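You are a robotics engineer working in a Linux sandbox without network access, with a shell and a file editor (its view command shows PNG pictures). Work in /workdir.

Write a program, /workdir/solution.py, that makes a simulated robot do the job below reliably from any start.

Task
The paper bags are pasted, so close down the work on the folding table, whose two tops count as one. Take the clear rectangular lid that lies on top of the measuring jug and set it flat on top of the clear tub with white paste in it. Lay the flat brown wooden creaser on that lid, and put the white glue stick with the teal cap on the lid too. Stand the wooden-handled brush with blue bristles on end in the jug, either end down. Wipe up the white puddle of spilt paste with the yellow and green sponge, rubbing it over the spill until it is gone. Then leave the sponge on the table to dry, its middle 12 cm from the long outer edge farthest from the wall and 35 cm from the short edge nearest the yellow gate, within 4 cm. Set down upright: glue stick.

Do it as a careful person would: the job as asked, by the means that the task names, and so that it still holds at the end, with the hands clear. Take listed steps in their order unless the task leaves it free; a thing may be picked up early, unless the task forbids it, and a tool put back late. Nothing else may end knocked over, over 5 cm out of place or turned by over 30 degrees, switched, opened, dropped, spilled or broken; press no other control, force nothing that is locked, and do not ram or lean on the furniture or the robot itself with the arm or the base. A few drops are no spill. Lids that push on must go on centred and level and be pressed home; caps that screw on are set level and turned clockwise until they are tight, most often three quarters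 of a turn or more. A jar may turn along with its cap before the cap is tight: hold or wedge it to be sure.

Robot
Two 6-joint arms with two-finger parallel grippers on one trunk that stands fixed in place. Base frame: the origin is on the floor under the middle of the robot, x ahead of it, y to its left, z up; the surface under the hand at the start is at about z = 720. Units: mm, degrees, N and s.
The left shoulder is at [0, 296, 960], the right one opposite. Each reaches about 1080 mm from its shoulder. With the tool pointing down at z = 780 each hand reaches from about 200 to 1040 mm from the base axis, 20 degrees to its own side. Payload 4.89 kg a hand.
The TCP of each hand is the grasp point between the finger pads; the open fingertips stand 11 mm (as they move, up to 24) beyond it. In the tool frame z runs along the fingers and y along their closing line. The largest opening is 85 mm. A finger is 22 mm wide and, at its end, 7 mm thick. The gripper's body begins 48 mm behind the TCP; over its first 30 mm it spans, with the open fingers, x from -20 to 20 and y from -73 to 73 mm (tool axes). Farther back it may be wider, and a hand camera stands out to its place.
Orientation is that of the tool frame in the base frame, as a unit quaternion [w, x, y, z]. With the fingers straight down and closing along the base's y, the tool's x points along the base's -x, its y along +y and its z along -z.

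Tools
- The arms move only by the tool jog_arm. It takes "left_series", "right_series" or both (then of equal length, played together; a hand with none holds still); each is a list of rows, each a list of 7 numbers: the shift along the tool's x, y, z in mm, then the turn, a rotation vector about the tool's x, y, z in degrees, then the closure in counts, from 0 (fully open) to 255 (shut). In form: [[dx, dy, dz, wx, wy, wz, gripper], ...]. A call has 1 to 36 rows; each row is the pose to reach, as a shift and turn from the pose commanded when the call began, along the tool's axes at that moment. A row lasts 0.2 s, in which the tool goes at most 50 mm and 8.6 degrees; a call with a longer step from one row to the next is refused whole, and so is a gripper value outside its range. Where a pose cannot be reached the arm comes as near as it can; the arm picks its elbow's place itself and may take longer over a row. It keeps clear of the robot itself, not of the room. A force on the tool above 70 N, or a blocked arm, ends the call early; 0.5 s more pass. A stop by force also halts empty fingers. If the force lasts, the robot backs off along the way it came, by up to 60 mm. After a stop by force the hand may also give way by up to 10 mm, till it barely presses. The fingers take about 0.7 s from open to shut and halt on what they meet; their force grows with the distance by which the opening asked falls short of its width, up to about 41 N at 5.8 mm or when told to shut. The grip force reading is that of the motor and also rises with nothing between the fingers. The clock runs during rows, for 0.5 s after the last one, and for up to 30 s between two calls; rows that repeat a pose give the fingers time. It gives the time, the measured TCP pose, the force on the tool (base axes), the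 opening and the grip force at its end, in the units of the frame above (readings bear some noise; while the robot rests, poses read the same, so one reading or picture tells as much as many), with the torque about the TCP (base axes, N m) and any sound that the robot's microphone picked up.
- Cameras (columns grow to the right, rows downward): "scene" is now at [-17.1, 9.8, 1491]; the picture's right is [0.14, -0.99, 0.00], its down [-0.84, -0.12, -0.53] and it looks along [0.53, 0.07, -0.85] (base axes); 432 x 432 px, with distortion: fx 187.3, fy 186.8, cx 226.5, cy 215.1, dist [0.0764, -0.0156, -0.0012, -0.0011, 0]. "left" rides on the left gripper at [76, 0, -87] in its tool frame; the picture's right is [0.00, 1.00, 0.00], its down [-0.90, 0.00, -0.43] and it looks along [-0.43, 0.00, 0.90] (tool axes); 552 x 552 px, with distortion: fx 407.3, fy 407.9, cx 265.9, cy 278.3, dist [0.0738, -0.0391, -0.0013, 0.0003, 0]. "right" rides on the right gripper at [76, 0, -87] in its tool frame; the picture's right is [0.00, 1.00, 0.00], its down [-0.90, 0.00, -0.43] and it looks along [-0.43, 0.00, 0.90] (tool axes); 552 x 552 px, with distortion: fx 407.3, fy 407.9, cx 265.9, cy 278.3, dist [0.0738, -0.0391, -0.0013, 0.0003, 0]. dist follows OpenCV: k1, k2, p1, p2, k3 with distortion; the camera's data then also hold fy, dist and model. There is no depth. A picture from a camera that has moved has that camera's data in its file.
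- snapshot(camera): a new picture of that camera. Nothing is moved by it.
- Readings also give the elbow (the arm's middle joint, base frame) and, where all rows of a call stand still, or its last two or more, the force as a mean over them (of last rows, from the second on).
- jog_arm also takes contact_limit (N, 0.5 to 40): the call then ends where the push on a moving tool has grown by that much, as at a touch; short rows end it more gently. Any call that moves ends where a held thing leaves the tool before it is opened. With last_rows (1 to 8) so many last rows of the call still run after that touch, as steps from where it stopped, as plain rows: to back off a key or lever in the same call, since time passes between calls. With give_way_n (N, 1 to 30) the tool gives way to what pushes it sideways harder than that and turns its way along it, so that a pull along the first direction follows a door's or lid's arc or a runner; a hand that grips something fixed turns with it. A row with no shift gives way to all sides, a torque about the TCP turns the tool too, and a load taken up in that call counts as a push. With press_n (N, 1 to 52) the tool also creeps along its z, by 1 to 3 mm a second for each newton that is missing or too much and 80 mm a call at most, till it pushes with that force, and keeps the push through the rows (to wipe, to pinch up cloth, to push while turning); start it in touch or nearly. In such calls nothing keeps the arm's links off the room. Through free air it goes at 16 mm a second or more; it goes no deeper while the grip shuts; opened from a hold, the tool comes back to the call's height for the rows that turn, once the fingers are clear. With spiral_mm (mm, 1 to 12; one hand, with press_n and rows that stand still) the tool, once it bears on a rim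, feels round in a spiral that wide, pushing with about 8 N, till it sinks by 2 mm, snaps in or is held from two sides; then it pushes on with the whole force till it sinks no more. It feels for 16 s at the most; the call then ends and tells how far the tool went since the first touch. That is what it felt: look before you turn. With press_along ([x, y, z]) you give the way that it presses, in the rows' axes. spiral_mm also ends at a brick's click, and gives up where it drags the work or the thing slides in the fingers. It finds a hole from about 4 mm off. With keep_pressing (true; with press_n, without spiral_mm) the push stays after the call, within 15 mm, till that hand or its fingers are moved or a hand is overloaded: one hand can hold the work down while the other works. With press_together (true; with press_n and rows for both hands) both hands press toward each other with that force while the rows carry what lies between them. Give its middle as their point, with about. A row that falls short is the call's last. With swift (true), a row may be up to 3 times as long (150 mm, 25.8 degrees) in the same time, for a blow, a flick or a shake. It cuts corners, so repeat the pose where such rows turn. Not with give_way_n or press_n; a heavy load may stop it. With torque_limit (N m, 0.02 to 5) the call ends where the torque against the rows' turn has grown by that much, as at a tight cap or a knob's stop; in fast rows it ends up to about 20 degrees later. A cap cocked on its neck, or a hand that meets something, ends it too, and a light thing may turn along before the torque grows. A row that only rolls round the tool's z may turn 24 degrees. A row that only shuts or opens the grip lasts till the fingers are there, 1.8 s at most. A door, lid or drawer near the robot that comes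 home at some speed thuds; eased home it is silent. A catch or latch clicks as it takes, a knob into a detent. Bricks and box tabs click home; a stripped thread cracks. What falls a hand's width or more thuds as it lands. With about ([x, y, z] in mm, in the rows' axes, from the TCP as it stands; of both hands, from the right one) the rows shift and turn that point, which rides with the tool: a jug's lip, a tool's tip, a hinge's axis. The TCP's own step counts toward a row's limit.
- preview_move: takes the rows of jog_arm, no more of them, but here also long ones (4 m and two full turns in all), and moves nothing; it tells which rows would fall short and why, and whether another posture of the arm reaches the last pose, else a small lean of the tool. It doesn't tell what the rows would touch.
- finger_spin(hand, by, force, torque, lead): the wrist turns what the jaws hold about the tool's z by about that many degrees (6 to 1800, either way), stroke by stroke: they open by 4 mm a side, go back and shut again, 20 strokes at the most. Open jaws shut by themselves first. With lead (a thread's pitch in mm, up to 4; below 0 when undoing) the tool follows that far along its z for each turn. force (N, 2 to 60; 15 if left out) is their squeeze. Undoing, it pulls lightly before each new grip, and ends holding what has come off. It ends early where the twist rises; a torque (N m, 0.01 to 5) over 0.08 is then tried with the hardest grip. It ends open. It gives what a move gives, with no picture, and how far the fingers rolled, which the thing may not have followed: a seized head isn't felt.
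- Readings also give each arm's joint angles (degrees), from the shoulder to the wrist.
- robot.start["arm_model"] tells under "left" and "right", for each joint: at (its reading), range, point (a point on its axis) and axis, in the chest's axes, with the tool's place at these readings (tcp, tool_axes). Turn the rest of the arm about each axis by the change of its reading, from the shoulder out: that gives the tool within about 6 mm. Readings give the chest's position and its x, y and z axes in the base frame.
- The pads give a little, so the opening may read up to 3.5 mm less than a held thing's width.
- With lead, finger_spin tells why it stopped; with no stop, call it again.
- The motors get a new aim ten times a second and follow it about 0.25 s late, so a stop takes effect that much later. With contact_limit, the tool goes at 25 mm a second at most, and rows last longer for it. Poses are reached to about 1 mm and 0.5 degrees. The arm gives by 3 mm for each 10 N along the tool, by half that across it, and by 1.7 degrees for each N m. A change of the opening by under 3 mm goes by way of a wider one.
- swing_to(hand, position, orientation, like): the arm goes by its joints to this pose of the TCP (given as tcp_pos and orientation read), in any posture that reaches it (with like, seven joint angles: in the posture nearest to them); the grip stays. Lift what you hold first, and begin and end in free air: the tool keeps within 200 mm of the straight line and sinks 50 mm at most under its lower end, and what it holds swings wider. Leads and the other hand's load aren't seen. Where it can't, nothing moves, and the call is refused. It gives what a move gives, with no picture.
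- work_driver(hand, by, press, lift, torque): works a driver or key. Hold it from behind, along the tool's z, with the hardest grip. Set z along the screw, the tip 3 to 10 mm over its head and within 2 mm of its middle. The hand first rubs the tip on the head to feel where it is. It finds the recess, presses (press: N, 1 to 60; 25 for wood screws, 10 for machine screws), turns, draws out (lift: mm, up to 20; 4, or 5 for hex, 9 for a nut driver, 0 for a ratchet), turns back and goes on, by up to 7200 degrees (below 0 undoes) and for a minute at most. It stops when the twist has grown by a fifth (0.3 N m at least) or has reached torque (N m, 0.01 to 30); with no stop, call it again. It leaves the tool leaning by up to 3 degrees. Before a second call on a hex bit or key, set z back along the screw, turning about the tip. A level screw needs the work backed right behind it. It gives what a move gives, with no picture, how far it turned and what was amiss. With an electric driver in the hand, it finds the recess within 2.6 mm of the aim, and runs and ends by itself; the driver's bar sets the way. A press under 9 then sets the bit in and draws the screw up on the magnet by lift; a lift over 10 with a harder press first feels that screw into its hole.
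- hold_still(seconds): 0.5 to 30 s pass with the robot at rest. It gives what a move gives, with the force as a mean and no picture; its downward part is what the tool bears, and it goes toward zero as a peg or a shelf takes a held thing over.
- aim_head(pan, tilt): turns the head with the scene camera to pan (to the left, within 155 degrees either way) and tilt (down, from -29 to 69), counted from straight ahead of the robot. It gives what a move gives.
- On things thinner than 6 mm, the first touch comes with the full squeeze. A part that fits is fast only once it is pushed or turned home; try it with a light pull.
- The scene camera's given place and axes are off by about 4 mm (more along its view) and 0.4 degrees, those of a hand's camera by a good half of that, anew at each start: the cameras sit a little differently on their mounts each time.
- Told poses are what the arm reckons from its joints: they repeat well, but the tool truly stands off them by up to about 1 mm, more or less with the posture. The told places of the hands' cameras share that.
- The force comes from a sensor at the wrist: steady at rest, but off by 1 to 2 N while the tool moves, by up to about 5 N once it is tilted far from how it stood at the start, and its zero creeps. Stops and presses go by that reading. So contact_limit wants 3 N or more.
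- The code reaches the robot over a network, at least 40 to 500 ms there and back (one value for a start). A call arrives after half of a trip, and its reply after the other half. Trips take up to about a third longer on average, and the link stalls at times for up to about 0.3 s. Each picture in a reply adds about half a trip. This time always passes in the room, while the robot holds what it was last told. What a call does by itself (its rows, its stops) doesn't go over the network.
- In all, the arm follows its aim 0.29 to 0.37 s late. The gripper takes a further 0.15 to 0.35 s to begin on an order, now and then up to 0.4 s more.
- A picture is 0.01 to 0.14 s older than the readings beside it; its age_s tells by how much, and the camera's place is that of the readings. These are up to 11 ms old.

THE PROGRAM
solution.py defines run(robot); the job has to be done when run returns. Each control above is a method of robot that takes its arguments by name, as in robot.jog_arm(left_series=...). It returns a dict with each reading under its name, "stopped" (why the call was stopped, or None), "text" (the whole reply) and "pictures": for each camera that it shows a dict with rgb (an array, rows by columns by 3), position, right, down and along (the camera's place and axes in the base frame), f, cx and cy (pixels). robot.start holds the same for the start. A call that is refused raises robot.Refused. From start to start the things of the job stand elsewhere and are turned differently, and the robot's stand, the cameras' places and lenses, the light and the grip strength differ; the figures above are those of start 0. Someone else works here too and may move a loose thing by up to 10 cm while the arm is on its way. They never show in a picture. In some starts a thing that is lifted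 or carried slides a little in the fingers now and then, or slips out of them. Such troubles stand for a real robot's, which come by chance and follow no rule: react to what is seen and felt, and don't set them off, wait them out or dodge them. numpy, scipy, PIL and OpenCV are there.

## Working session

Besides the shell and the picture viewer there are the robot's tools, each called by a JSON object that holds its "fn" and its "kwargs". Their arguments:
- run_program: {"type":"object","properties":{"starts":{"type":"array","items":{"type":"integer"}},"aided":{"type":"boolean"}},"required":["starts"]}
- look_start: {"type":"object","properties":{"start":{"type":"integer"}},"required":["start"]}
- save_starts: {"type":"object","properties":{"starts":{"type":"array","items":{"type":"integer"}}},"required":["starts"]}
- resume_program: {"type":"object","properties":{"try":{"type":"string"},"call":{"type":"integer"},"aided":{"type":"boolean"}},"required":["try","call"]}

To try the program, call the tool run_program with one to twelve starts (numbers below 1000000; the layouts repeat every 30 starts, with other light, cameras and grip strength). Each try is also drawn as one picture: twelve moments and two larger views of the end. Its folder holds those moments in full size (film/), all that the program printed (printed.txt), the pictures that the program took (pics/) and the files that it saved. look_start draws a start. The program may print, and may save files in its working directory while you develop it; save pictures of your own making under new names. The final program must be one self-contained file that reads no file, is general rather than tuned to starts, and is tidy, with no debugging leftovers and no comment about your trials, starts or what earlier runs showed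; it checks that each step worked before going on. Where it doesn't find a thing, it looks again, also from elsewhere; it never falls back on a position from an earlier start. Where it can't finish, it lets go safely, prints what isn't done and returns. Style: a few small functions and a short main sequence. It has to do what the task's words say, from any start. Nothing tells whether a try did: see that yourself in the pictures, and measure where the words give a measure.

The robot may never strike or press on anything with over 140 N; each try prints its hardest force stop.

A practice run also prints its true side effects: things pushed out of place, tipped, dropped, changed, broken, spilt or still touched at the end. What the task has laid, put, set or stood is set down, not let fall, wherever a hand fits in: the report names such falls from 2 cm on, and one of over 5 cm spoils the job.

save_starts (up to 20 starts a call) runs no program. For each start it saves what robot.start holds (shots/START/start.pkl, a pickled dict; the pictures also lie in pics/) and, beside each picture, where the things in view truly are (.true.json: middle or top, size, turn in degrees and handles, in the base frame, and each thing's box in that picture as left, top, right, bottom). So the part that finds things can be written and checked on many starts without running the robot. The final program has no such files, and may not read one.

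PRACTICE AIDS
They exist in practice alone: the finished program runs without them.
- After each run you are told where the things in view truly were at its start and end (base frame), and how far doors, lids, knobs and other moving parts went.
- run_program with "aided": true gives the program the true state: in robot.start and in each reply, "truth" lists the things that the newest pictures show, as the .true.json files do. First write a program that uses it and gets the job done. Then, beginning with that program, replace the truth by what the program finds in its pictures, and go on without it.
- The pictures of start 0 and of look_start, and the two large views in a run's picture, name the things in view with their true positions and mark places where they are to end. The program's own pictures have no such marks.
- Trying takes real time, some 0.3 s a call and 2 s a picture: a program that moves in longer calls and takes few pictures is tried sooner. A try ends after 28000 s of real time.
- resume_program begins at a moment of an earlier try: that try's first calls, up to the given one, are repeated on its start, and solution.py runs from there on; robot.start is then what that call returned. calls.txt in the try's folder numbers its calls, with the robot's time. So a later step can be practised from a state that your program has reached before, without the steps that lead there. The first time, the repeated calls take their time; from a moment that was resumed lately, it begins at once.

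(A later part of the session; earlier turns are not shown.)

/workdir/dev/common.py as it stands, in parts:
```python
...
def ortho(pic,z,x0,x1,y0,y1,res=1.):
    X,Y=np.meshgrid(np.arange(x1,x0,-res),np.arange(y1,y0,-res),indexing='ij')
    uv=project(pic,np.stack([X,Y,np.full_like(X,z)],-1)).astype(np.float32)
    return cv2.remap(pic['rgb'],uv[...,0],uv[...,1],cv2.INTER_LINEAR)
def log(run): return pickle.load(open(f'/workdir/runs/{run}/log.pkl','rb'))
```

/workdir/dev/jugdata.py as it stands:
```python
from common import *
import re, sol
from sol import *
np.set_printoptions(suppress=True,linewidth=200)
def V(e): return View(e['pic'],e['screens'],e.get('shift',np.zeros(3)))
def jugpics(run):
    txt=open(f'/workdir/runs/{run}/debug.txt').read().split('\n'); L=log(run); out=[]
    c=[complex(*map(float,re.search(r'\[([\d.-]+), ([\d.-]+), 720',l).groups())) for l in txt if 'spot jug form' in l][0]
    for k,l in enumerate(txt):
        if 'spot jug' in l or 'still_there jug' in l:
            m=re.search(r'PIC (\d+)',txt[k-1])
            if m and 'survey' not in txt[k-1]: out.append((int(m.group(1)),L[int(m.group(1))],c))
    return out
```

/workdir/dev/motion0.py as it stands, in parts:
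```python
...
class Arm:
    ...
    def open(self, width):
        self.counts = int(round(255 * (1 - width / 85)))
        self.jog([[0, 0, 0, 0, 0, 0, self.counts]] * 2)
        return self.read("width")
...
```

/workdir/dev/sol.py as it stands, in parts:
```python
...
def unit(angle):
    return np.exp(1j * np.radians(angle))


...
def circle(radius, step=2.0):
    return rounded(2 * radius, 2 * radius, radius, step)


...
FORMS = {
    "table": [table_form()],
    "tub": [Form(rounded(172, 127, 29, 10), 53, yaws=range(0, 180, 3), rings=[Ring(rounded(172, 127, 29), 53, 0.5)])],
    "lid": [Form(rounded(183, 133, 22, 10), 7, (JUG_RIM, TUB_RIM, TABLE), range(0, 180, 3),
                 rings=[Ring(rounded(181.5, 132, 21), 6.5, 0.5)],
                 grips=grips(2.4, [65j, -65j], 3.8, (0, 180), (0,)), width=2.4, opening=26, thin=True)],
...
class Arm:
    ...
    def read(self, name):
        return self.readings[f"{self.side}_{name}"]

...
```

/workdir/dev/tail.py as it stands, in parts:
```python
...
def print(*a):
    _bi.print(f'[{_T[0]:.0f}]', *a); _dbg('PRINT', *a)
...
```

{"fn": "run_program", "kwargs": {"starts": [20,21,22,23,24,25,26,27,28,29,8,18]}}

```text
start 20: the program ran to its end; ended at 333 s after 118 calls; force stops 0; side effects: none; picture: runs/014_start20/film.png
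truly, at the start (base frame, mm): tub lid middle [636.0, -346.0, 868.0], turned -62.0 degrees; paste tub middle [667.0, 25.0, 747.0], turned -119.0 degrees; wooden creaser middle [660.0, 295.0, 724.0], turned 5.0 degrees; glue stick middle [885.0, 235.0, 768.0], turned -81.0 degrees; paste brush middle [434.0, -245.0, 726.0], turned 107.0 degrees; measuring jug middle [643.0, -359.0, 792.0], turned -62.0 degrees; sponge middle [468.0, -5.0, 736.0]; folding table top [811.0, 150.0, 720.0], turned -90.0 degrees
truly, at the end (base frame, mm): tub lid middle [665.0, 26.0, 777.0], turned 61.0 degrees; paste tub middle [667.0, 25.0, 747.0], turned -119.0 degrees; wooden creaser middle [678.0, 50.0, 781.0], turned -37.0 degrees; glue stick middle [614.0, -12.0, 825.0], turned -111.0 degrees; paste brush middle [670.0, -354.0, 823.0], turned 166.0 degrees; measuring jug middle [643.0, -359.0, 792.0], turned -62.0 degrees; sponge middle [506.0, -101.0, 736.0]; folding table top [811.0, 150.0, 720.0], turned -90.0 degrees

start 21: the program ran to its end; ended at 334 s after 139 calls; force stops 0; side effects: none; picture: runs/014_start21/film.png
truly, at the start (base frame, mm): tub lid middle [542.0, -351.0, 868.0], turned 76.0 degrees; paste tub middle [689.0, -29.0, 747.0], turned -97.0 degrees; wooden creaser middle [833.0, 290.0, 724.0], turned -129.0 degrees; glue stick middle [624.0, 385.0, 768.0], turned -73.0 degrees; paste brush middle [370.0, -291.0, 726.0], turned 70.0 degrees; measuring jug middle [545.0, -337.0, 792.0], turned 76.0 degrees; sponge middle [366.0, 89.0, 736.0]; folding table top [761.0, 150.0, 720.0], turned -90.0 degrees
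truly, at the end (base frame, mm): tub lid middle [691.0, -29.0, 777.0], turned 84.0 degrees; paste tub middle [689.0, -29.0, 747.0], turned -97.0 degrees; wooden creaser middle [694.0, -5.0, 781.0], turned -163.0 degrees; glue stick middle [712.0, -83.0, 825.0], turned -131.0 degrees; paste brush middle [370.0, -291.0, 726.0], turned 70.0 degrees; measuring jug middle [545.0, -337.0, 792.0], turned 76.0 degrees; sponge middle [456.0, -102.0, 736.0]; folding table top [761.0, 150.0, 720.0], turned -90.0 degrees
[174] Trying again: the arm did not get where it was sent
[186] Trying again: the arm did not get where it was sent
[198] Trying again: the arm did not get where it was sent
[211] Trying again: the arm did not get where it was sent
[224] Trying again: the arm did not get where it was sent
[236] Trying again: the arm did not get where it was sent
[248] Trying again: the arm did not get where it was sent
[261] Trying again: the arm did not get where it was sent
[265] Not done: brush in the jug (it did not work in several tries)

start 22: the program ran to its end; ended at 307 s after 118 calls; force stops 0; side effects: none; picture: runs/014_start22/film.png
truly, at the start (base frame, mm): tub lid middle [543.0, -356.0, 868.0], turned -92.0 degrees; paste tub middle [668.0, 52.0, 747.0], turned 11.0 degrees; wooden creaser middle [683.0, 240.0, 724.0], turned 141.0 degrees; glue stick middle [760.0, 327.0, 768.0], turned 98.0 degrees; paste brush middle [533.0, -143.0, 726.0], turned -32.0 degrees; measuring jug middle [543.0, -371.0, 792.0], turned -92.0 degrees; sponge middle [432.0, 64.0, 736.0]; folding table top [811.0, 150.0, 720.0], turned -90.0 degrees
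truly, at the end (base frame, mm): tub lid middle [667.0, 51.0, 777.0], turned 11.0 degrees; paste tub middle [668.0, 52.0, 747.0], turned 11.0 degrees; wooden creaser middle [697.0, 53.0, 781.0], turned 124.0 degrees; glue stick middle [610.0, 62.0, 825.0], turned 19.0 degrees; paste brush middle [578.0, -356.0, 823.0], turned -180.0 degrees; measuring jug middle [542.0, -371.0, 792.0], turned -92.0 degrees; sponge middle [510.0, -103.0, 736.0]; folding table top [811.0, 150.0, 720.0], turned -90.0 degrees

start 23: the program ran to its end; ended at 346 s after 136 calls; force stops 0; side effects: none; picture: runs/014_start23/film.png
truly, at the start (base frame, mm): tub lid middle [681.0, -366.0, 868.0], turned 123.0 degrees; paste tub middle [725.0, -82.0, 747.0], turned 164.0 degrees; wooden creaser middle [970.0, 248.0, 724.0], turned -103.0 degrees; glue stick middle [700.0, 344.0, 768.0], turned -138.0 degrees; paste brush middle [509.0, -308.0, 726.0], turned -92.0 degrees; measuring jug middle [673.0, -354.0, 792.0], turned 123.0 degrees; sponge middle [572.0, 54.0, 736.0]; folding table top [861.0, 100.0, 720.0], turned -90.0 degrees
truly, at the end (base frame, mm): tub lid middle [725.0, -81.0, 777.0], turned 164.0 degrees; paste tub middle [725.0, -82.0, 747.0], turned 164.0 degrees; wooden creaser middle [701.0, -70.0, 781.0], turned -140.0 degrees; glue stick middle [787.0, -72.0, 825.0], turned -123.0 degrees; paste brush middle [721.0, -367.0, 825.0], turned 180.0 degrees; measuring jug middle [673.0, -354.0, 792.0], turned 123.0 degrees; sponge middle [558.0, -150.0, 736.0]; folding table top [861.0, 100.0, 720.0], turned -90.0 degrees

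start 24: the program ran to its end; ended at 280 s after 118 calls; force stops 0; side effects: none; picture: runs/014_start24/film.png
truly, at the start (base frame, mm): tub lid middle [631.0, -226.0, 868.0], turned 94.0 degrees; paste tub middle [734.0, 60.0, 747.0], turned 76.0 degrees; wooden creaser middle [644.0, 508.0, 724.0], turned -101.0 degrees; glue stick middle [868.0, 103.0, 768.0], turned -77.0 degrees; paste brush middle [477.0, -91.0, 726.0], turned 67.0 degrees; measuring jug middle [630.0, -211.0, 792.0], turned 94.0 degrees; sponge middle [545.0, 110.0, 736.0]; folding table top [861.0, 200.0, 720.0], turned -90.0 degrees
truly, at the end (base frame, mm): tub lid middle [733.0, 60.0, 777.0], turned 76.0 degrees; paste tub middle [734.0, 60.0, 747.0], turned 76.0 degrees; wooden creaser middle [725.0, 36.0, 781.0], turned -82.0 degrees; glue stick middle [721.0, 118.0, 825.0], turned -31.0 degrees; paste brush middle [667.0, -227.0, 823.0], turned 178.0 degrees; measuring jug middle [630.0, -211.0, 792.0], turned 94.0 degrees; sponge middle [554.0, -47.0, 736.0]; folding table top [861.0, 200.0, 720.0], turned -90.0 degrees

start 25: the program ran to its end; ended at 295 s after 119 calls; force stops 0; side effects: none; picture: runs/014_start25/film.png
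truly, at the start (base frame, mm): tub lid middle [590.0, -303.0, 868.0], turned -143.0 degrees; paste tub middle [665.0, 132.0, 747.0], turned 16.0 degrees; wooden creaser middle [691.0, 318.0, 724.0], turned 78.0 degrees; glue stick middle [615.0, 401.0, 768.0], turned -8.0 degrees; paste brush middle [542.0, -134.0, 726.0], turned -7.0 degrees; measuring jug middle [578.0, -312.0, 792.0], turned -143.0 degrees; sponge middle [519.0, -16.0, 736.0]; folding table top [761.0, 150.0, 720.0], turned -90.0 degrees; single paper bag middle [750.0, 474.0, 721.0]
truly, at the end (base frame, mm): tub lid middle [666.0, 133.0, 777.0], turned -163.0 degrees; paste tub middle [665.0, 132.0, 747.0], turned 16.0 degrees; wooden creaser middle [687.0, 137.0, 781.0], turned -21.0 degrees; glue stick middle [631.0, 124.0, 825.0], turned 9.0 degrees; paste brush middle [626.0, -304.0, 823.0], turned -179.0 degrees; measuring jug middle [578.0, -312.0, 792.0], turned -143.0 degrees; sponge middle [455.0, -105.0, 736.0]; folding table top [761.0, 150.0, 720.0], turned -90.0 degrees

start 26: the program ran to its end; ended at 289 s after 114 calls; force stops 0; side effects: none; picture: runs/014_start26/film.png
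truly, at the start (base frame, mm): tub lid middle [615.0, -336.0, 868.0], turned -77.0 degrees; paste tub middle [702.0, 5.0, 747.0], turned 157.0 degrees; wooden creaser middle [665.0, 229.0, 724.0], turned -41.0 degrees; glue stick middle [756.0, 136.0, 768.0], turned 176.0 degrees; paste brush middle [449.0, -305.0, 726.0], turned -116.0 degrees; measuring jug middle [618.0, -350.0, 792.0], turned -77.0 degrees; sponge middle [448.0, 17.0, 736.0]; folding table top [811.0, 100.0, 720.0], turned -90.0 degrees
truly, at the end (base frame, mm): tub lid middle [704.0, 6.0, 777.0], turned 157.0 degrees; paste tub middle [702.0, 5.0, 747.0], turned 157.0 degrees; wooden creaser middle [677.0, 17.0, 781.0], turned -62.0 degrees; glue stick middle [766.0, 8.0, 825.0], turned 175.0 degrees; paste brush middle [476.0, -401.0, 726.0], turned -119.0 degrees; measuring jug middle [619.0, -350.0, 792.0], turned -77.0 degrees; sponge middle [508.0, -155.0, 736.0]; folding table top [811.0, 100.0, 720.0], turned -90.0 degrees
[202] Trying again: the fingers missed the brush
[212] Not done: brush in the jug (no hand can take the brush to its place)

start 27: the program ran to its end; ended at 1152 s after 412 calls; force stops 1, the hardest at 70 N; side effects: tub lid was dropped, not set down; picture: runs/014_start27/film.png
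truly, at the start (base frame, mm): tub lid middle [553.0, -251.0, 868.0], turned -62.0 degrees; paste tub middle [684.0, 20.0, 747.0], turned 90.0 degrees; wooden creaser middle [571.0, 317.0, 724.0], turned 97.0 degrees; glue stick middle [864.0, 289.0, 768.0], turned 20.0 degrees; paste brush middle [411.0, -109.0, 726.0], turned -178.0 degrees; measuring jug middle [560.0, -264.0, 792.0], turned -62.0 degrees; sponge middle [495.0, 15.0, 736.0]; folding table top [761.0, 150.0, 720.0], turned -90.0 degrees; single paper bag middle [750.0, 474.0, 721.0]
truly, at the end (base frame, mm): tub lid middle [756.0, -200.0, 732.0], turned -149.0 degrees; paste tub middle [684.0, 20.0, 747.0], turned 90.0 degrees; wooden creaser middle [582.0, 327.0, 724.0], turned 83.0 degrees; glue stick middle [866.0, 292.0, 768.0], turned 21.0 degrees; paste brush middle [581.0, -260.0, 824.0], turned 177.0 degrees; measuring jug middle [550.0, -273.0, 792.0], turned -61.0 degrees; sponge middle [462.0, -102.0, 736.0]; folding table top [761.0, 150.0, 720.0], turned -90.0 degrees
[94] Trying again: the fingers missed the lid
[124] Trying again: the fingers missed the lid
[152] Trying again: the fingers missed the lid
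[186] Trying again: the creaser did not come down where it should
[233] Trying again: the creaser did not come down where it should
[279] Trying again: the creaser did not come down where it should
[326] Trying again: the creaser did not come down where it should
[372] Trying again: the creaser did not come down where it should
[418] Trying again: the creaser did not come down where it should
[464] Trying again: the creaser did not come down where it should
[514] Trying again: the lid was not found
[534] Not done: creaser on the lid (it did not work in several tries)
[569] Trying again: the lid was not found
[620] Trying again: the lid was not found
[671] Trying again: the lid was not found
[723] Trying again: the lid was not found
[775] Trying again: the lid was not found
[827] Trying again: the lid was not found
[879] Trying again: the lid was not found
[930] Trying again: the lid was not found
[949] Not done: glue stick on the lid (it did not work in several tries)
[987] Trying again: the brush did not come down where it should
[1022] Trying again: the arm did not get where it was sent

start 28: the program ran to its end; ended at 277 s after 124 calls; force stops 0; side effects: none; picture: runs/014_start28/film.png
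truly, at the start (base frame, mm): tub lid middle [526.0, -359.0, 868.0], turned 162.0 degrees; paste tub middle [729.0, -13.0, 747.0], turned -159.0 degrees; wooden creaser middle [919.0, 285.0, 724.0], turned -176.0 degrees; glue stick middle [691.0, 106.0, 768.0], turned -96.0 degrees; paste brush middle [558.0, -202.0, 726.0], turned 164.0 degrees; measuring jug middle [512.0, -355.0, 792.0], turned 162.0 degrees; sponge middle [427.0, 27.0, 736.0]; folding table top [811.0, 150.0, 720.0], turned -90.0 degrees
truly, at the end (base frame, mm): tub lid middle [730.0, -13.0, 777.0], turned -159.0 degrees; paste tub middle [729.0, -13.0, 747.0], turned -159.0 degrees; wooden creaser middle [758.0, -4.0, 781.0], turned 165.0 degrees; glue stick middle [672.0, -8.0, 825.0], turned -75.0 degrees; paste brush middle [565.0, -368.0, 821.0], turned 165.0 degrees; measuring jug middle [512.0, -355.0, 792.0], turned 162.0 degrees; sponge middle [509.0, -108.0, 736.0]; folding table top [811.0, 150.0, 720.0], turned -90.0 degrees

start 29: the program ran to its end; ended at 284 s after 118 calls; force stops 0; side effects: none; picture: runs/014_start29/film.png
truly, at the start (base frame, mm): tub lid middle [614.0, -260.0, 868.0], turned 43.0 degrees; paste tub middle [655.0, 66.0, 747.0], turned 67.0 degrees; wooden creaser middle [619.0, 347.0, 724.0], turned 5.0 degrees; glue stick middle [806.0, 285.0, 768.0], turned -1.0 degrees; paste brush middle [442.0, -127.0, 726.0], turned 104.0 degrees; measuring jug middle [625.0, -250.0, 792.0], turned 43.0 degrees; sponge middle [473.0, 122.0, 736.0]; folding table top [811.0, 200.0, 720.0], turned -90.0 degrees
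truly, at the end (base frame, mm): tub lid middle [656.0, 67.0, 777.0], turned 66.0 degrees; paste tub middle [655.0, 66.0, 747.0], turned 67.0 degrees; wooden creaser middle [661.0, 90.0, 781.0], turned -30.0 degrees; glue stick middle [612.0, 27.0, 825.0], turned -24.0 degrees; paste brush middle [661.0, -260.0, 827.0], turned 180.0 degrees; measuring jug middle [625.0, -250.0, 792.0], turned 43.0 degrees; sponge middle [511.0, -46.0, 736.0]; folding table top [811.0, 200.0, 720.0], turned -90.0 degrees

start 8: the program ran to its end; ended at 290 s after 118 calls; force stops 0; side effects: none; picture: runs/014_start8/film.png
truly, at the start (base frame, mm): tub lid middle [708.0, -108.0, 868.0], turned -77.0 degrees; paste tub middle [778.0, 146.0, 747.0], turned 144.0 degrees; wooden creaser middle [719.0, 357.0, 724.0], turned 176.0 degrees; glue stick middle [862.0, 342.0, 768.0], turned -27.0 degrees; paste brush middle [529.0, -140.0, 726.0], turned -51.0 degrees; measuring jug middle [711.0, -122.0, 792.0], turned -77.0 degrees; sponge middle [559.0, 65.0, 736.0]; folding table top [861.0, 200.0, 720.0], turned -90.0 degrees
truly, at the end (base frame, mm): tub lid middle [780.0, 146.0, 777.0], turned 143.0 degrees; paste tub middle [778.0, 146.0, 747.0], turned 143.0 degrees; wooden creaser middle [763.0, 158.0, 781.0], turned 164.0 degrees; glue stick middle [840.0, 128.0, 825.0], turned -34.0 degrees; paste brush middle [742.0, -98.0, 823.0], turned -165.0 degrees; measuring jug middle [712.0, -122.0, 792.0], turned -77.0 degrees; sponge middle [554.0, -46.0, 736.0]; folding table top [861.0, 200.0, 720.0], turned -90.0 degrees

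start 18: the program ran to its end; ended at 400 s after 155 calls; force stops 0; side effects: none; picture: runs/014_start18/film.png
truly, at the start (base frame, mm): tub lid middle [494.0, -374.0, 868.0], turned -160.0 degrees; paste tub middle [642.0, -14.0, 747.0], turned 101.0 degrees; wooden creaser middle [710.0, 227.0, 724.0], turned 122.0 degrees; glue stick middle [670.0, 343.0, 768.0], turned 167.0 degrees; paste brush middle [357.0, -19.0, 726.0], turned 93.0 degrees; measuring jug middle [480.0, -379.0, 792.0], turned -160.0 degrees; sponge middle [462.0, -62.0, 736.0]; folding table top [761.0, 150.0, 720.0], turned -90.0 degrees
truly, at the end (base frame, mm): tub lid middle [645.0, -12.0, 777.0], turned -79.0 degrees; paste tub middle [642.0, -14.0, 747.0], turned 101.0 degrees; wooden creaser middle [643.0, 12.0, 781.0], turned 124.0 degrees; glue stick middle [680.0, -62.0, 825.0], turned 119.0 degrees; paste brush middle [529.0, -382.0, 823.0], turned 164.0 degrees; measuring jug middle [480.0, -379.0, 792.0], turned -160.0 degrees; sponge middle [461.0, -98.0, 736.0]; folding table top [761.0, 150.0, 720.0], turned -90.0 degrees
[203] Trying again: the brush did not come down where it should
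[255] Trying again: the brush did not come down where it should
```

```bash
cd /workdir; echo 21; awk '/plan_grip brush/{p=1} p&&n<6{print; n++}' runs/014_start21/debug.txt | cut -c1-330; echo 26;  awk '/plan_grip brush/{p=1} p&&n<22{print; n++}' runs/014_start26/debug.txt | cut -c1-200; echo 27; awk '/spot lid/{p=1} p&&n<95{print; n++}' runs/014_start27/debug.txt | cut -c1-200
```

```text
21
[169] plan_grip brush right cost 979 [338.8, -374.0, 747.3, -110.0, -30.0] gaps [inf inf 57. inf inf inf 37.]
[174]     #76 r 21 rows  -> [338.9, -374.1, 825.9, -109.8, -30.3] F [-1.4, -0.7, 0.6] w 44.5 0.1  
[174] PRINT Trying again: the arm did not get where it was sent
[179]     #77 r 20 rows  -> [595.0, -357.0, 1052.7, -7.9, -13.0] F [0.4, 0.5, 0.9] w 85.1 0.1  
[179]   PIC 27 #78 find/close_up/look
[179] spot jug form0 score 2.34 [541.1, -351.2, 720.0, 0.3, 0.0]
26
[185] plan_grip brush right cost 1034 [488.7, -225.7, 747.3, 64.0, -30.0] gaps [147. 144.  31. 168.  inf  86.   8.]
[190]     #76 r 16 rows  -> [488.9, -225.5, 797.2, 64.3, -29.9] F [-1.7, -0.9, 0.2] w 43.9 0.0  
[190]   PIC 27 #77 stand_brush/pick/approach
[190] still_there brush True [(3.64, 0.9)]
[195]     #78 r 11 rows {'contact_limit': 4} -> [488.8, -225.3, 744.5, 64.2, -30.0] F [-2.1, -0.7, 1.1] w 43.9 0.1 stopped in row 10 (right hand): the force on the tool changed by as much as was asked
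[195] feel_down -0.5
[196]     #79 r 2 rows  -> [488.8, -225.4, 746.5, 64.2, -30.0] F [-1.5, 0.0, -0.2] w 43.9 0.0  
[198]     #80 r 2 rows  -> [488.7, -225.5, 746.4, 63.8, -30.0] F [-2.2, -0.6, -0.6] w 0.0 32.8  
[200]     #81 r 2 rows  -> [488.8, -225.5, 746.5, 63.8, -30.0] F [-2.0, -0.9, -0.3] w 44.9 0.2  
[202]     #82 r 3 rows  -> [499.7, -203.5, 790.1, 64.0, -30.1] F [-1.4, -0.6, 0.4] w 44.9 0.1  
[202] PRINT Trying again: the fingers missed the brush
[206]     #83 r 17 rows  -> [670.6, -339.5, 1053.4, -5.1, -13.1] F [-1.1, -0.3, -0.4] w 84.9 0.1  
[206]   PIC 28 #84 find/close_up/look
[206] spot jug form0 score 2.42 [617.1, -335.5, 720.0, 1.3, 0.0]
[209]     #85 r 8 rows  -> [504.9, -307.6, 977.9, -2.7, -12.7] F [-0.3, -0.3, -0.2] w 84.9 0.0  
[209]   PIC 29 #86 find/close_up/look
[209] spot brush form0 score 3.31 [476.7, -400.0, 720.0, 62.0, 0.0]
[212]     #87 r 6 rows  -> [528.5, -415.0, 977.0, -16.0, -13.1] F [-0.6, -0.4, -0.5] w 84.9 0.1  
[212]   PIC 30 #88 find/close_up/look
[212] spot brush form0 score 2.90 [476.8, -401.2, 720.0, 62.0, 0.0]
[212] PRINT Not done: brush in the jug (no hand can take the brush to its place)
[215]     #89 r 7 rows  -> [420.3, -459.9, 1080.5, 0.0, 0.0] F [0.0, 0.0, -0.5] w 84.9 0.0  
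27
[25] spot lid form0 score 1.91 [558.2, -253.8, 865.0, 118.3, 0.0]
[25] spot creaser form0 score 4.85 [569.4, 317.9, 720.0, 134.0, 0.0]
[25] spot glue stick form0 score 10.42 [864.4, 284.8, 720.0, 0.0, 0.0]
[25] spot brush form0 score 3.65 [417.7, -106.9, 720.0, 2.0, 0.0]
[25] spot sponge form0 score 6.47 [503.5, 14.2, 720.0, 88.0, 0.0]
[46]     #15 l 11 rows  -> [740.0, -0.2, 977.3, -22.0, -12.9] F [0.6, -0.2, 0.2] w 85.3 0.0  
[46]   PIC 6 #16 find/close_up/look
[46] spot tub form0 score 2.16 [682.5, 18.8, 720.0, 90.2, 0.0]
[46] spot lid form0 score 1.21 [679.0, 27.9, 773.0, 90.0, 0.0]
[49]     #17 l 4 rows  -> [729.9, 7.9, 978.8, -22.0, -12.9] F [0.1, -0.7, -0.3] w 85.3 0.1  
[49]   PIC 7 #18 find/close_up/look
[49] spot lid form0 score 1.36 [678.0, 27.6, 773.0, 90.0, 0.0]
[49] plan_grip lid left cost 985 [613.0, 27.6, 800.6, -90.0, 0.0] gaps [  7. 173. 150.  inf 102.  53. 124.]
[54]     #19 l 15 rows  -> [658.2, -22.9, 978.0, -111.5, -13.1] F [-0.4, -0.8, -0.3] w 85.3 0.1  
[54]   PIC 8 #20 find/close_up/look
[54] spot lid form0 score 1.38 [677.4, 32.1, 773.0, 89.7, 0.0]
[62]     #21 l 23 rows  -> [695.0, 73.3, 978.4, 52.8, -12.9] F [0.5, 0.5, 0.0] w 85.3 0.1  
[64]     #22 l 4 rows  -> [697.5, 82.9, 978.1, 68.1, -12.9] F [0.1, 0.3, 0.2] w 85.3 0.1  
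[64]   PIC 9 #23 find/close_up/look
[64] spot lid form0 score 1.36 [682.4, 27.9, 773.0, 90.0, 0.0]
[64] true_camera [1.1, 3.1, 0.0]
[69]     #24 l 16 rows  -> [732.9, -2.1, 978.5, -22.3, -12.9] F [0.5, -0.1, -0.2] w 85.3 0.1  
[69]   PIC 10 #25 find/close_up/look
[69] spot tub form0 score 2.16 [684.5, 20.7, 720.0, 90.2, 0.0]
[72]     #26 l 4 rows  -> [733.2, 7.8, 977.4, -21.7, -12.8] F [0.4, -0.3, 0.0] w 85.3 0.1  
[72]   PIC 11 #27 find/close_up/look
[72] spot lid form0 score 1.19 [680.4, 30.7, 773.0, 90.0, 0.0]
[72] plan_grip lid left cost 970 [615.4, 30.7, 800.6, -90.0, 0.0] gaps [  7. 177. 147.  inf 106.  56. 121.]
[78]     #28 l 15 rows  -> [614.5, 31.5, 851.6, -90.0, -0.2] F [0.6, 0.1, 0.1] w 25.6 0.0  
[78]   PIC 12 #29 put/pick/approach
[78] still_there lid False [(0.47, 7.3), (0.31, 7.1)]
[81]     #30 l 7 rows  -> [680.3, -23.8, 977.9, -89.9, -13.0] F [0.0, -0.8, -0.5] w 85.3 0.0  
[81]   PIC 13 #31 find/close_up/look
[81] spot lid form0 score 1.38 [680.0, 30.2, 773.0, 89.8, 0.0]
[81] plan_grip lid left cost 985 [615.0, 30.4, 800.6, -90.2, 0.0] gaps [  7. 176. 147.  inf 106.  56. 121.]
[86]     #32 l 7 rows  -> [615.0, 30.2, 850.9, -90.5, 0.1] F [-0.1, -0.4, 0.3] w 25.9 0.1  
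[91]     #33 l 10 rows {'contact_limit': 4} -> [615.1, 30.7, 795.6, -90.0, 0.1] F [-0.1, 0.1, 0.7] w 25.6 0.1  
[91] feel_down None
[92]     #34 l 2 rows  -> [615.1, 30.7, 795.6, -90.0, 0.1] F [-0.2, -0.2, 0.7] w 25.6 0.1  
[94]     #35 l 4 rows  -> [615.2, 31.0, 846.0, -90.0, 0.2] F [0.0, -0.4, -0.4] w 25.9 0.0  
[94] PRINT Trying again: the fingers missed the lid
[98]     #36 l 15 rows  -> [734.7, -0.9, 978.1, -22.2, -12.9] F [0.0, -0.3, 0.1] w 85.3 0.0  
[98]   PIC 14 #37 find/close_up/look
[98] spot tub form0 score 2.16 [684.6, 21.0, 720.0, 90.1, 0.0]
[98] spot lid form0 score 1.37 [680.8, 29.1, 773.0, 89.7, 0.0]
[101]     #38 l 4 rows  -> [731.7, 9.4, 978.3, -21.7, -13.1] F [0.8, -0.7, -0.1] w 85.3 0.0  
[101]   PIC 15 #39 find/close_up/look
[101] spot lid form0 score 1.18 [679.6, 31.0, 773.0, 89.9, 0.0]
[101] plan_grip lid left cost 1013 [744.6, 30.9, 800.6, -90.1, 0.0] gaps [  6. 181.  inf 142. 154. 137.  32.]
[101]   PIC 16 #40 find/close_up/look
[101] spot lid form0 score 1.18 [679.7, 31.0, 773.0, 89.9, 0.0]
[101] plan_grip lid left cost 1011 [744.7, 30.8, 800.6, -90.1, 0.0] gaps [  6. 181.  inf 143. 154. 137.  32.]
[108]     #41 l 15 rows  -> [744.7, 30.4, 850.7, -90.2, -0.1] F [-0.1, 0.0, -0.2] w 25.6 0.2  
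[108]   PIC 17 #42 put/pick/approach
[108] still_there lid False [(1.28, 12.8), (0.52, 3.1)]
[112]     #43 l 7 rows  -> [679.7, -22.7, 978.1, -89.9, -12.9] F [0.3, -0.9, -0.5] w 85.3 0.0  
[112]   PIC 18 #44 find/close_up/look
[112] spot lid form0 score 1.24 [680.5, 29.8, 773.0, 89.9, 0.0]
[112] plan_grip lid left cost 981 [745.5, 29.7, 800.6, -90.1, 0.0] gaps [  7. 180.  inf 144. 155. 138.  33.]
[116]     #45 l 7 rows  -> [746.1, 28.8, 850.6, -90.5, -0.0] F [-0.1, -0.1, 0.0] w 25.9 0.1  
[121]     #46 l 10 rows {'contact_limit': 4} -> [745.5, 29.6, 795.9, -90.0, -0.0] F [0.0, -0.2, 0.5] w 25.9 0.0  
[121] feel_down None
[122]     #47 l 2 rows  -> [745.5, 29.6, 796.0, -90.0, -0.0] F [-0.2, -0.2, 0.2] w 25.9 0.1  
[124]     #48 l 3 rows  -> [745.0, 29.5, 846.0, -90.0, -0.0] F [-0.1, -1.0, -0.4] w 25.9 0.1  
[124] PRINT Trying again: the fingers missed the lid
[128]     #49 l 15 rows  -> [735.0, 1.1, 978.1, -22.3, -12.9] F [0.4, -0.7, -0.4] w 85.0 0.0  
[128]   PIC 19 #50 find/close_up/look
[128] spot tub form0 score 2.16 [684.4, 20.7, 720.0, 90.2, 0.0]
[128] spot lid form0 score 1.33 [680.5, 28.6, 773.0, 90.0, 0.0]
[128]   PIC 20 #51 find/close_up/look
[128] spot lid form0 score 1.32 [680.6, 28.6, 773.0, 90.0, 0.0]
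[128] plan_grip lid left cost 1358 [615.6, 28.6, 800.6, -90.0, 0.0] gaps [  8. 174. 149.  inf 104.  56. 121.]
[128]   PIC 21 #52 find/close_up/look
[128] spot lid form0 score 1.33 [680.5, 28.6, 773.0, 90.0, 0.0]
[128] plan_grip lid left cost 1360 [615.5, 28.6, 800.6, -90.0, 0.0] gaps [  8. 174. 149.  inf 104.  56. 121.]
[136]     #53 l 15 rows  -> [615.7, 28.2, 850.3, -90.0, -0.2] F [0.3, -0.4, 0.4] w 25.9 0.1  
[136]   PIC 22 #54 put/pick/approach
[136] still_there lid False [(0.8, 8.7), (0.4, 7.0)]
[139]     #55 l 7 rows  -> [680.5, -25.6, 978.8, -90.0, -13.0] F [-0.1, -1.3, -0.5] w 85.3 0.0  
[139]   PIC 23 #56 find/close_up/look
[139] spot lid form0 score 1.19 [679.8, 31.0, 773.0, 90.0, 0.0]
[139] plan_grip lid left cost 1386 [614.8, 31.0, 800.6, -90.0, 0.0] gaps [  7. 177. 147.  inf 106.  55. 122.]
[144]     #57 l 7 rows  -> [614.9, 31.1, 850.4, -89.9, 0.0] F [-0.2, 0.0, 0.2] w 25.9 0.1  
[148]     #58 l 10 rows {'contact_limit': 4} -> [615.2, 30.8, 795.7, -89.8, -0.0] F [-0.4, -0.5, 0.5] w 25.9 0.1  
[148] feel_down None
[150]     #59 l 2 rows  -> [615.2, 30.8, 795.7, -89.8, -0.0] F [-0.3, -0.4, 0.5] w 25.9 0.0  
[152]     #60 l 3 rows  -> [614.8, 31.0, 845.3, -89.8, -0.1] F [-0.1, -0.6, -0.2] w 25.9 0.0  
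[152] PRINT Trying again: the fingers missed the lid
[156]     #61 l 15 rows  -> [735.6, -0.3, 978.0, -22.4, -13.3] F [-0.1, -0.7, -0.1] w 85.3 0.1  
[156]   PIC 24 #62 find/close_up/look
[156] spot tub form0 score 2.16 [684.5, 20.7, 720.0, 90.2, 0.0]
[156] spot lid form0 score 1.32 [681.0, 28.7, 773.0, 89.9, 0.0]
[156]   PIC 25 #63 find/close_up/look
[156] spot tub form0 score 2.16 [684.6, 20.6, 720.0, 90.3, 0.0]
[156] spot lid form0 score 1.31 [681.0, 28.6, 773.0, 89.9, 0.0]
```

View /workdir/runs/014_start27/film.png

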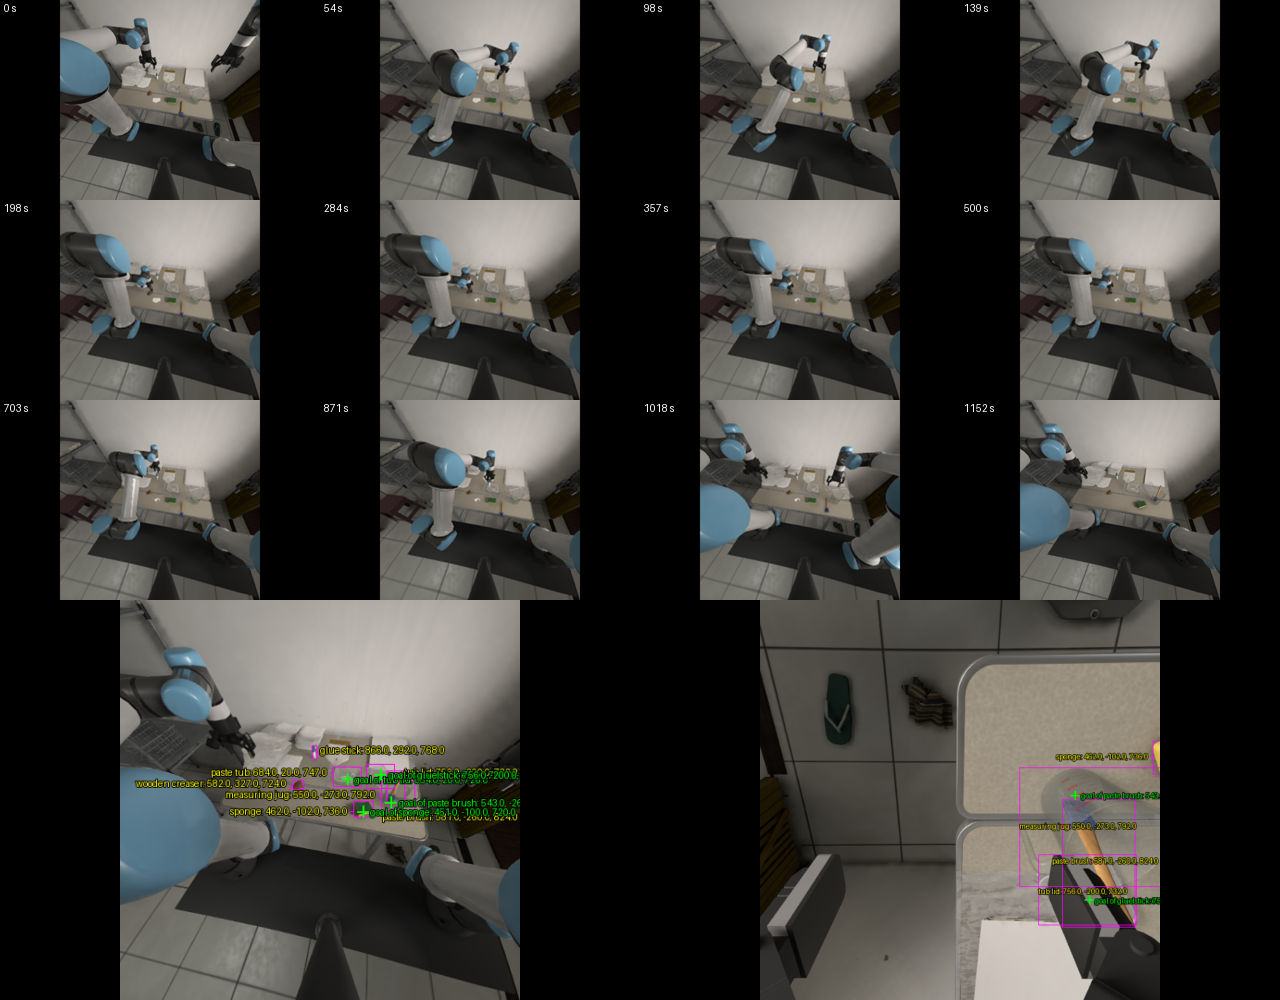

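```bash
cd /workdir/dev && cat > t21.py <<'E'
from jugdata import *
def crop(e,c,z,ring=None):
    p=dict(e['pic'])
    for k in ('position','right','down','along','dist'): p[k]=np.array(p[k],float)
    p['position']=p['position']+e.get('shift',0)
    im=ortho(p,z,c.real-125,c.real+125,c.imag-125,c.imag+125,0.5)[:,:,::-1].copy()
    g=im.astype(float); im=np.clip((g-g.mean())*2+128,0,255).astype(np.uint8)
    if ring is not None:
        for q in ring[::4]: cv2.circle(im,(int((c.imag+125-q.imag)*2),int((c.real+125-q.real)*2)),1,(0,0,255),-1)
    return im
if __name__=='__main__':
  L=log('014_start27'); R=FORMS['lid'][0].rings[0].line
  ims=[crop(L[14],684+20j,779.5),crop(L[14],684+20j,779.5,680.8+29.1j+R*unit(89.7))]
  for run in ('014_start20','014_start22','014_start24','014_start28'):
    L=log(run); txt=open(f'../runs/{run}/debug.txt').read().split('\n')
    k=[i for i,l in enumerate(txt) if 'spot lid form0' in l and '773.0' in l][0]; c=complex(*map(float,re.search(r'\[([\d.-]+), ([\d.-]+), 773',txt[k]).groups()))
    n=int(re.search(r'PIC (\d+)',txt[k-2]).group(1)); print(txt[k]); ims.append(crop(L[n],c,779.5))
  cv2.imwrite('a.png',np.vstack([np.hstack(ims[:3]),np.hstack(ims[3:])]))
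E
python3 t21.py; grep -h "spot lid form0.*773.0" ../runs/01[34]_start*/debug.txt | awk '{print $6}' | sort -n | uniq -c | awk '{printf "%s×%s ", $2,$1}'; for s in 23 28; do grep -c "spot lid form0.*773" ../runs/014_start$s/debug.txt; grep -E "spot lid|PRINT|still_there.*False|NONE" ../runs/014_start$s/debug.txt | head -20; done
```

```text
[112] spot lid form0 score 1.56 [664.2, 24.9, 773.0, 60.6, 0.0]
[100] spot lid form0 score 1.72 [666.8, 49.4, 773.0, 11.4, 0.0]
[93] spot lid form0 score 1.45 [732.8, 59.6, 773.0, 75.5, 0.0]
[91] spot lid form0 score 1.62 [730.5, -13.8, 773.0, 20.9, 0.0]
1.15×1 1.18×2 1.19×2 1.21×2 1.24×1 1.25×2 1.26×1 1.27×1 1.29×2 1.30×2 1.31×2 1.32×4 1.33×5 1.34×4 1.35×2 1.36×4 1.37×1 1.38×3 1.39×3 1.40×2 1.41×3 1.42×1 1.43×4 1.44×2 1.45×4 1.47×5 1.48×1 1.49×1 1.50×3 1.51×2 1.52×2 1.53×2 1.54×3 1.55×1 1.56×4 1.57×2 1.58×1 1.59×6 1.60×5 1.61×2 1.62×2 1.63×6 1.64×9 1.65×1 1.66×3 1.67×3 1.68×2 1.69×1 1.70×4 1.71×1 1.72×6 1.73×4 1.74×1 1.76×3 1.77×2 1.78×2 1.79×2 1.80×5 1.81×4 1.82×3 1.83×1 1.85×3 1.87×1 1.91×1 1.92×3 1.93×4 1.94×2 1.95×1 1.96×2 2.01×2 2.02×2 7
[21] spot lid form0 score 1.76 [679.4, -366.5, 865.0, 122.6, 0.0]
[43] spot lid NONE
[47] spot lid form0 score 1.84 [680.4, -367.0, 865.0, 122.8, 0.0]
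[52] spot lid form0 score 1.84 [681.6, -367.6, 865.0, 122.7, 0.0]
[60] spot lid form0 score 1.89 [680.1, -367.9, 865.0, 122.7, 0.0]
[68] spot lid form0 score 1.85 [680.7, -367.8, 865.0, 122.8, 0.0]
[93] spot lid form0 score 1.66 [724.9, -81.8, 773.0, 164.5, 0.0]
[93] spot lid form0 score 1.66 [724.8, -81.8, 773.0, 164.5, 0.0]
[93] spot creaser NONE
[138] spot lid form0 score 1.69 [724.9, -81.9, 773.0, 164.6, 0.0]
[138] spot lid form0 score 1.68 [724.9, -81.8, 773.0, 164.5, 0.0]
[138] spot glue stick NONE
[178] spot lid form0 score 1.47 [725.1, -81.9, 773.0, 164.5, 0.0]
[338] spot lid form0 score 1.51 [725.3, -81.8, 773.0, 164.6, 0.0]
[338] spot lid form0 score 1.53 [725.2, -81.8, 773.0, 164.6, 0.0]
7
[20] spot lid form0 score 1.74 [526.9, -364.2, 865.0, 162.1, 0.0]
[39] spot lid NONE
[46] spot lid form0 score 1.90 [526.3, -363.7, 865.0, 162.1, 0.0]
[51] spot lid form0 score 1.89 [522.3, -359.8, 865.0, 162.1, 0.0]
[58] spot lid form0 score 1.89 [530.3, -359.3, 865.0, 162.1, 0.0]
[66] spot lid form0 score 1.90 [526.4, -359.4, 865.0, 162.0, 0.0]
[91] spot lid form0 score 1.62 [730.5, -13.8, 773.0, 20.9, 0.0]
[91] spot lid form0 score 1.62 [730.5, -13.7, 773.0, 21.0, 0.0]
[91] spot creaser NONE
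[126] spot lid form0 score 1.80 [729.9, -10.2, 773.0, 21.0, 0.0]
[126] spot lid form0 score 1.80 [729.8, -10.2, 773.0, 21.0, 0.0]
[152] spot lid form0 score 1.81 [729.6, -10.5, 773.0, 21.0, 0.0]
[165] still_there brush False [(0.58, 59.4)]
[267] spot lid form0 score 1.83 [730.0, -10.2, 773.0, 21.0, 0.0]
[267] spot lid form0 score 1.82 [730.0, -10.3, 773.0, 21.1, 0.0]
```

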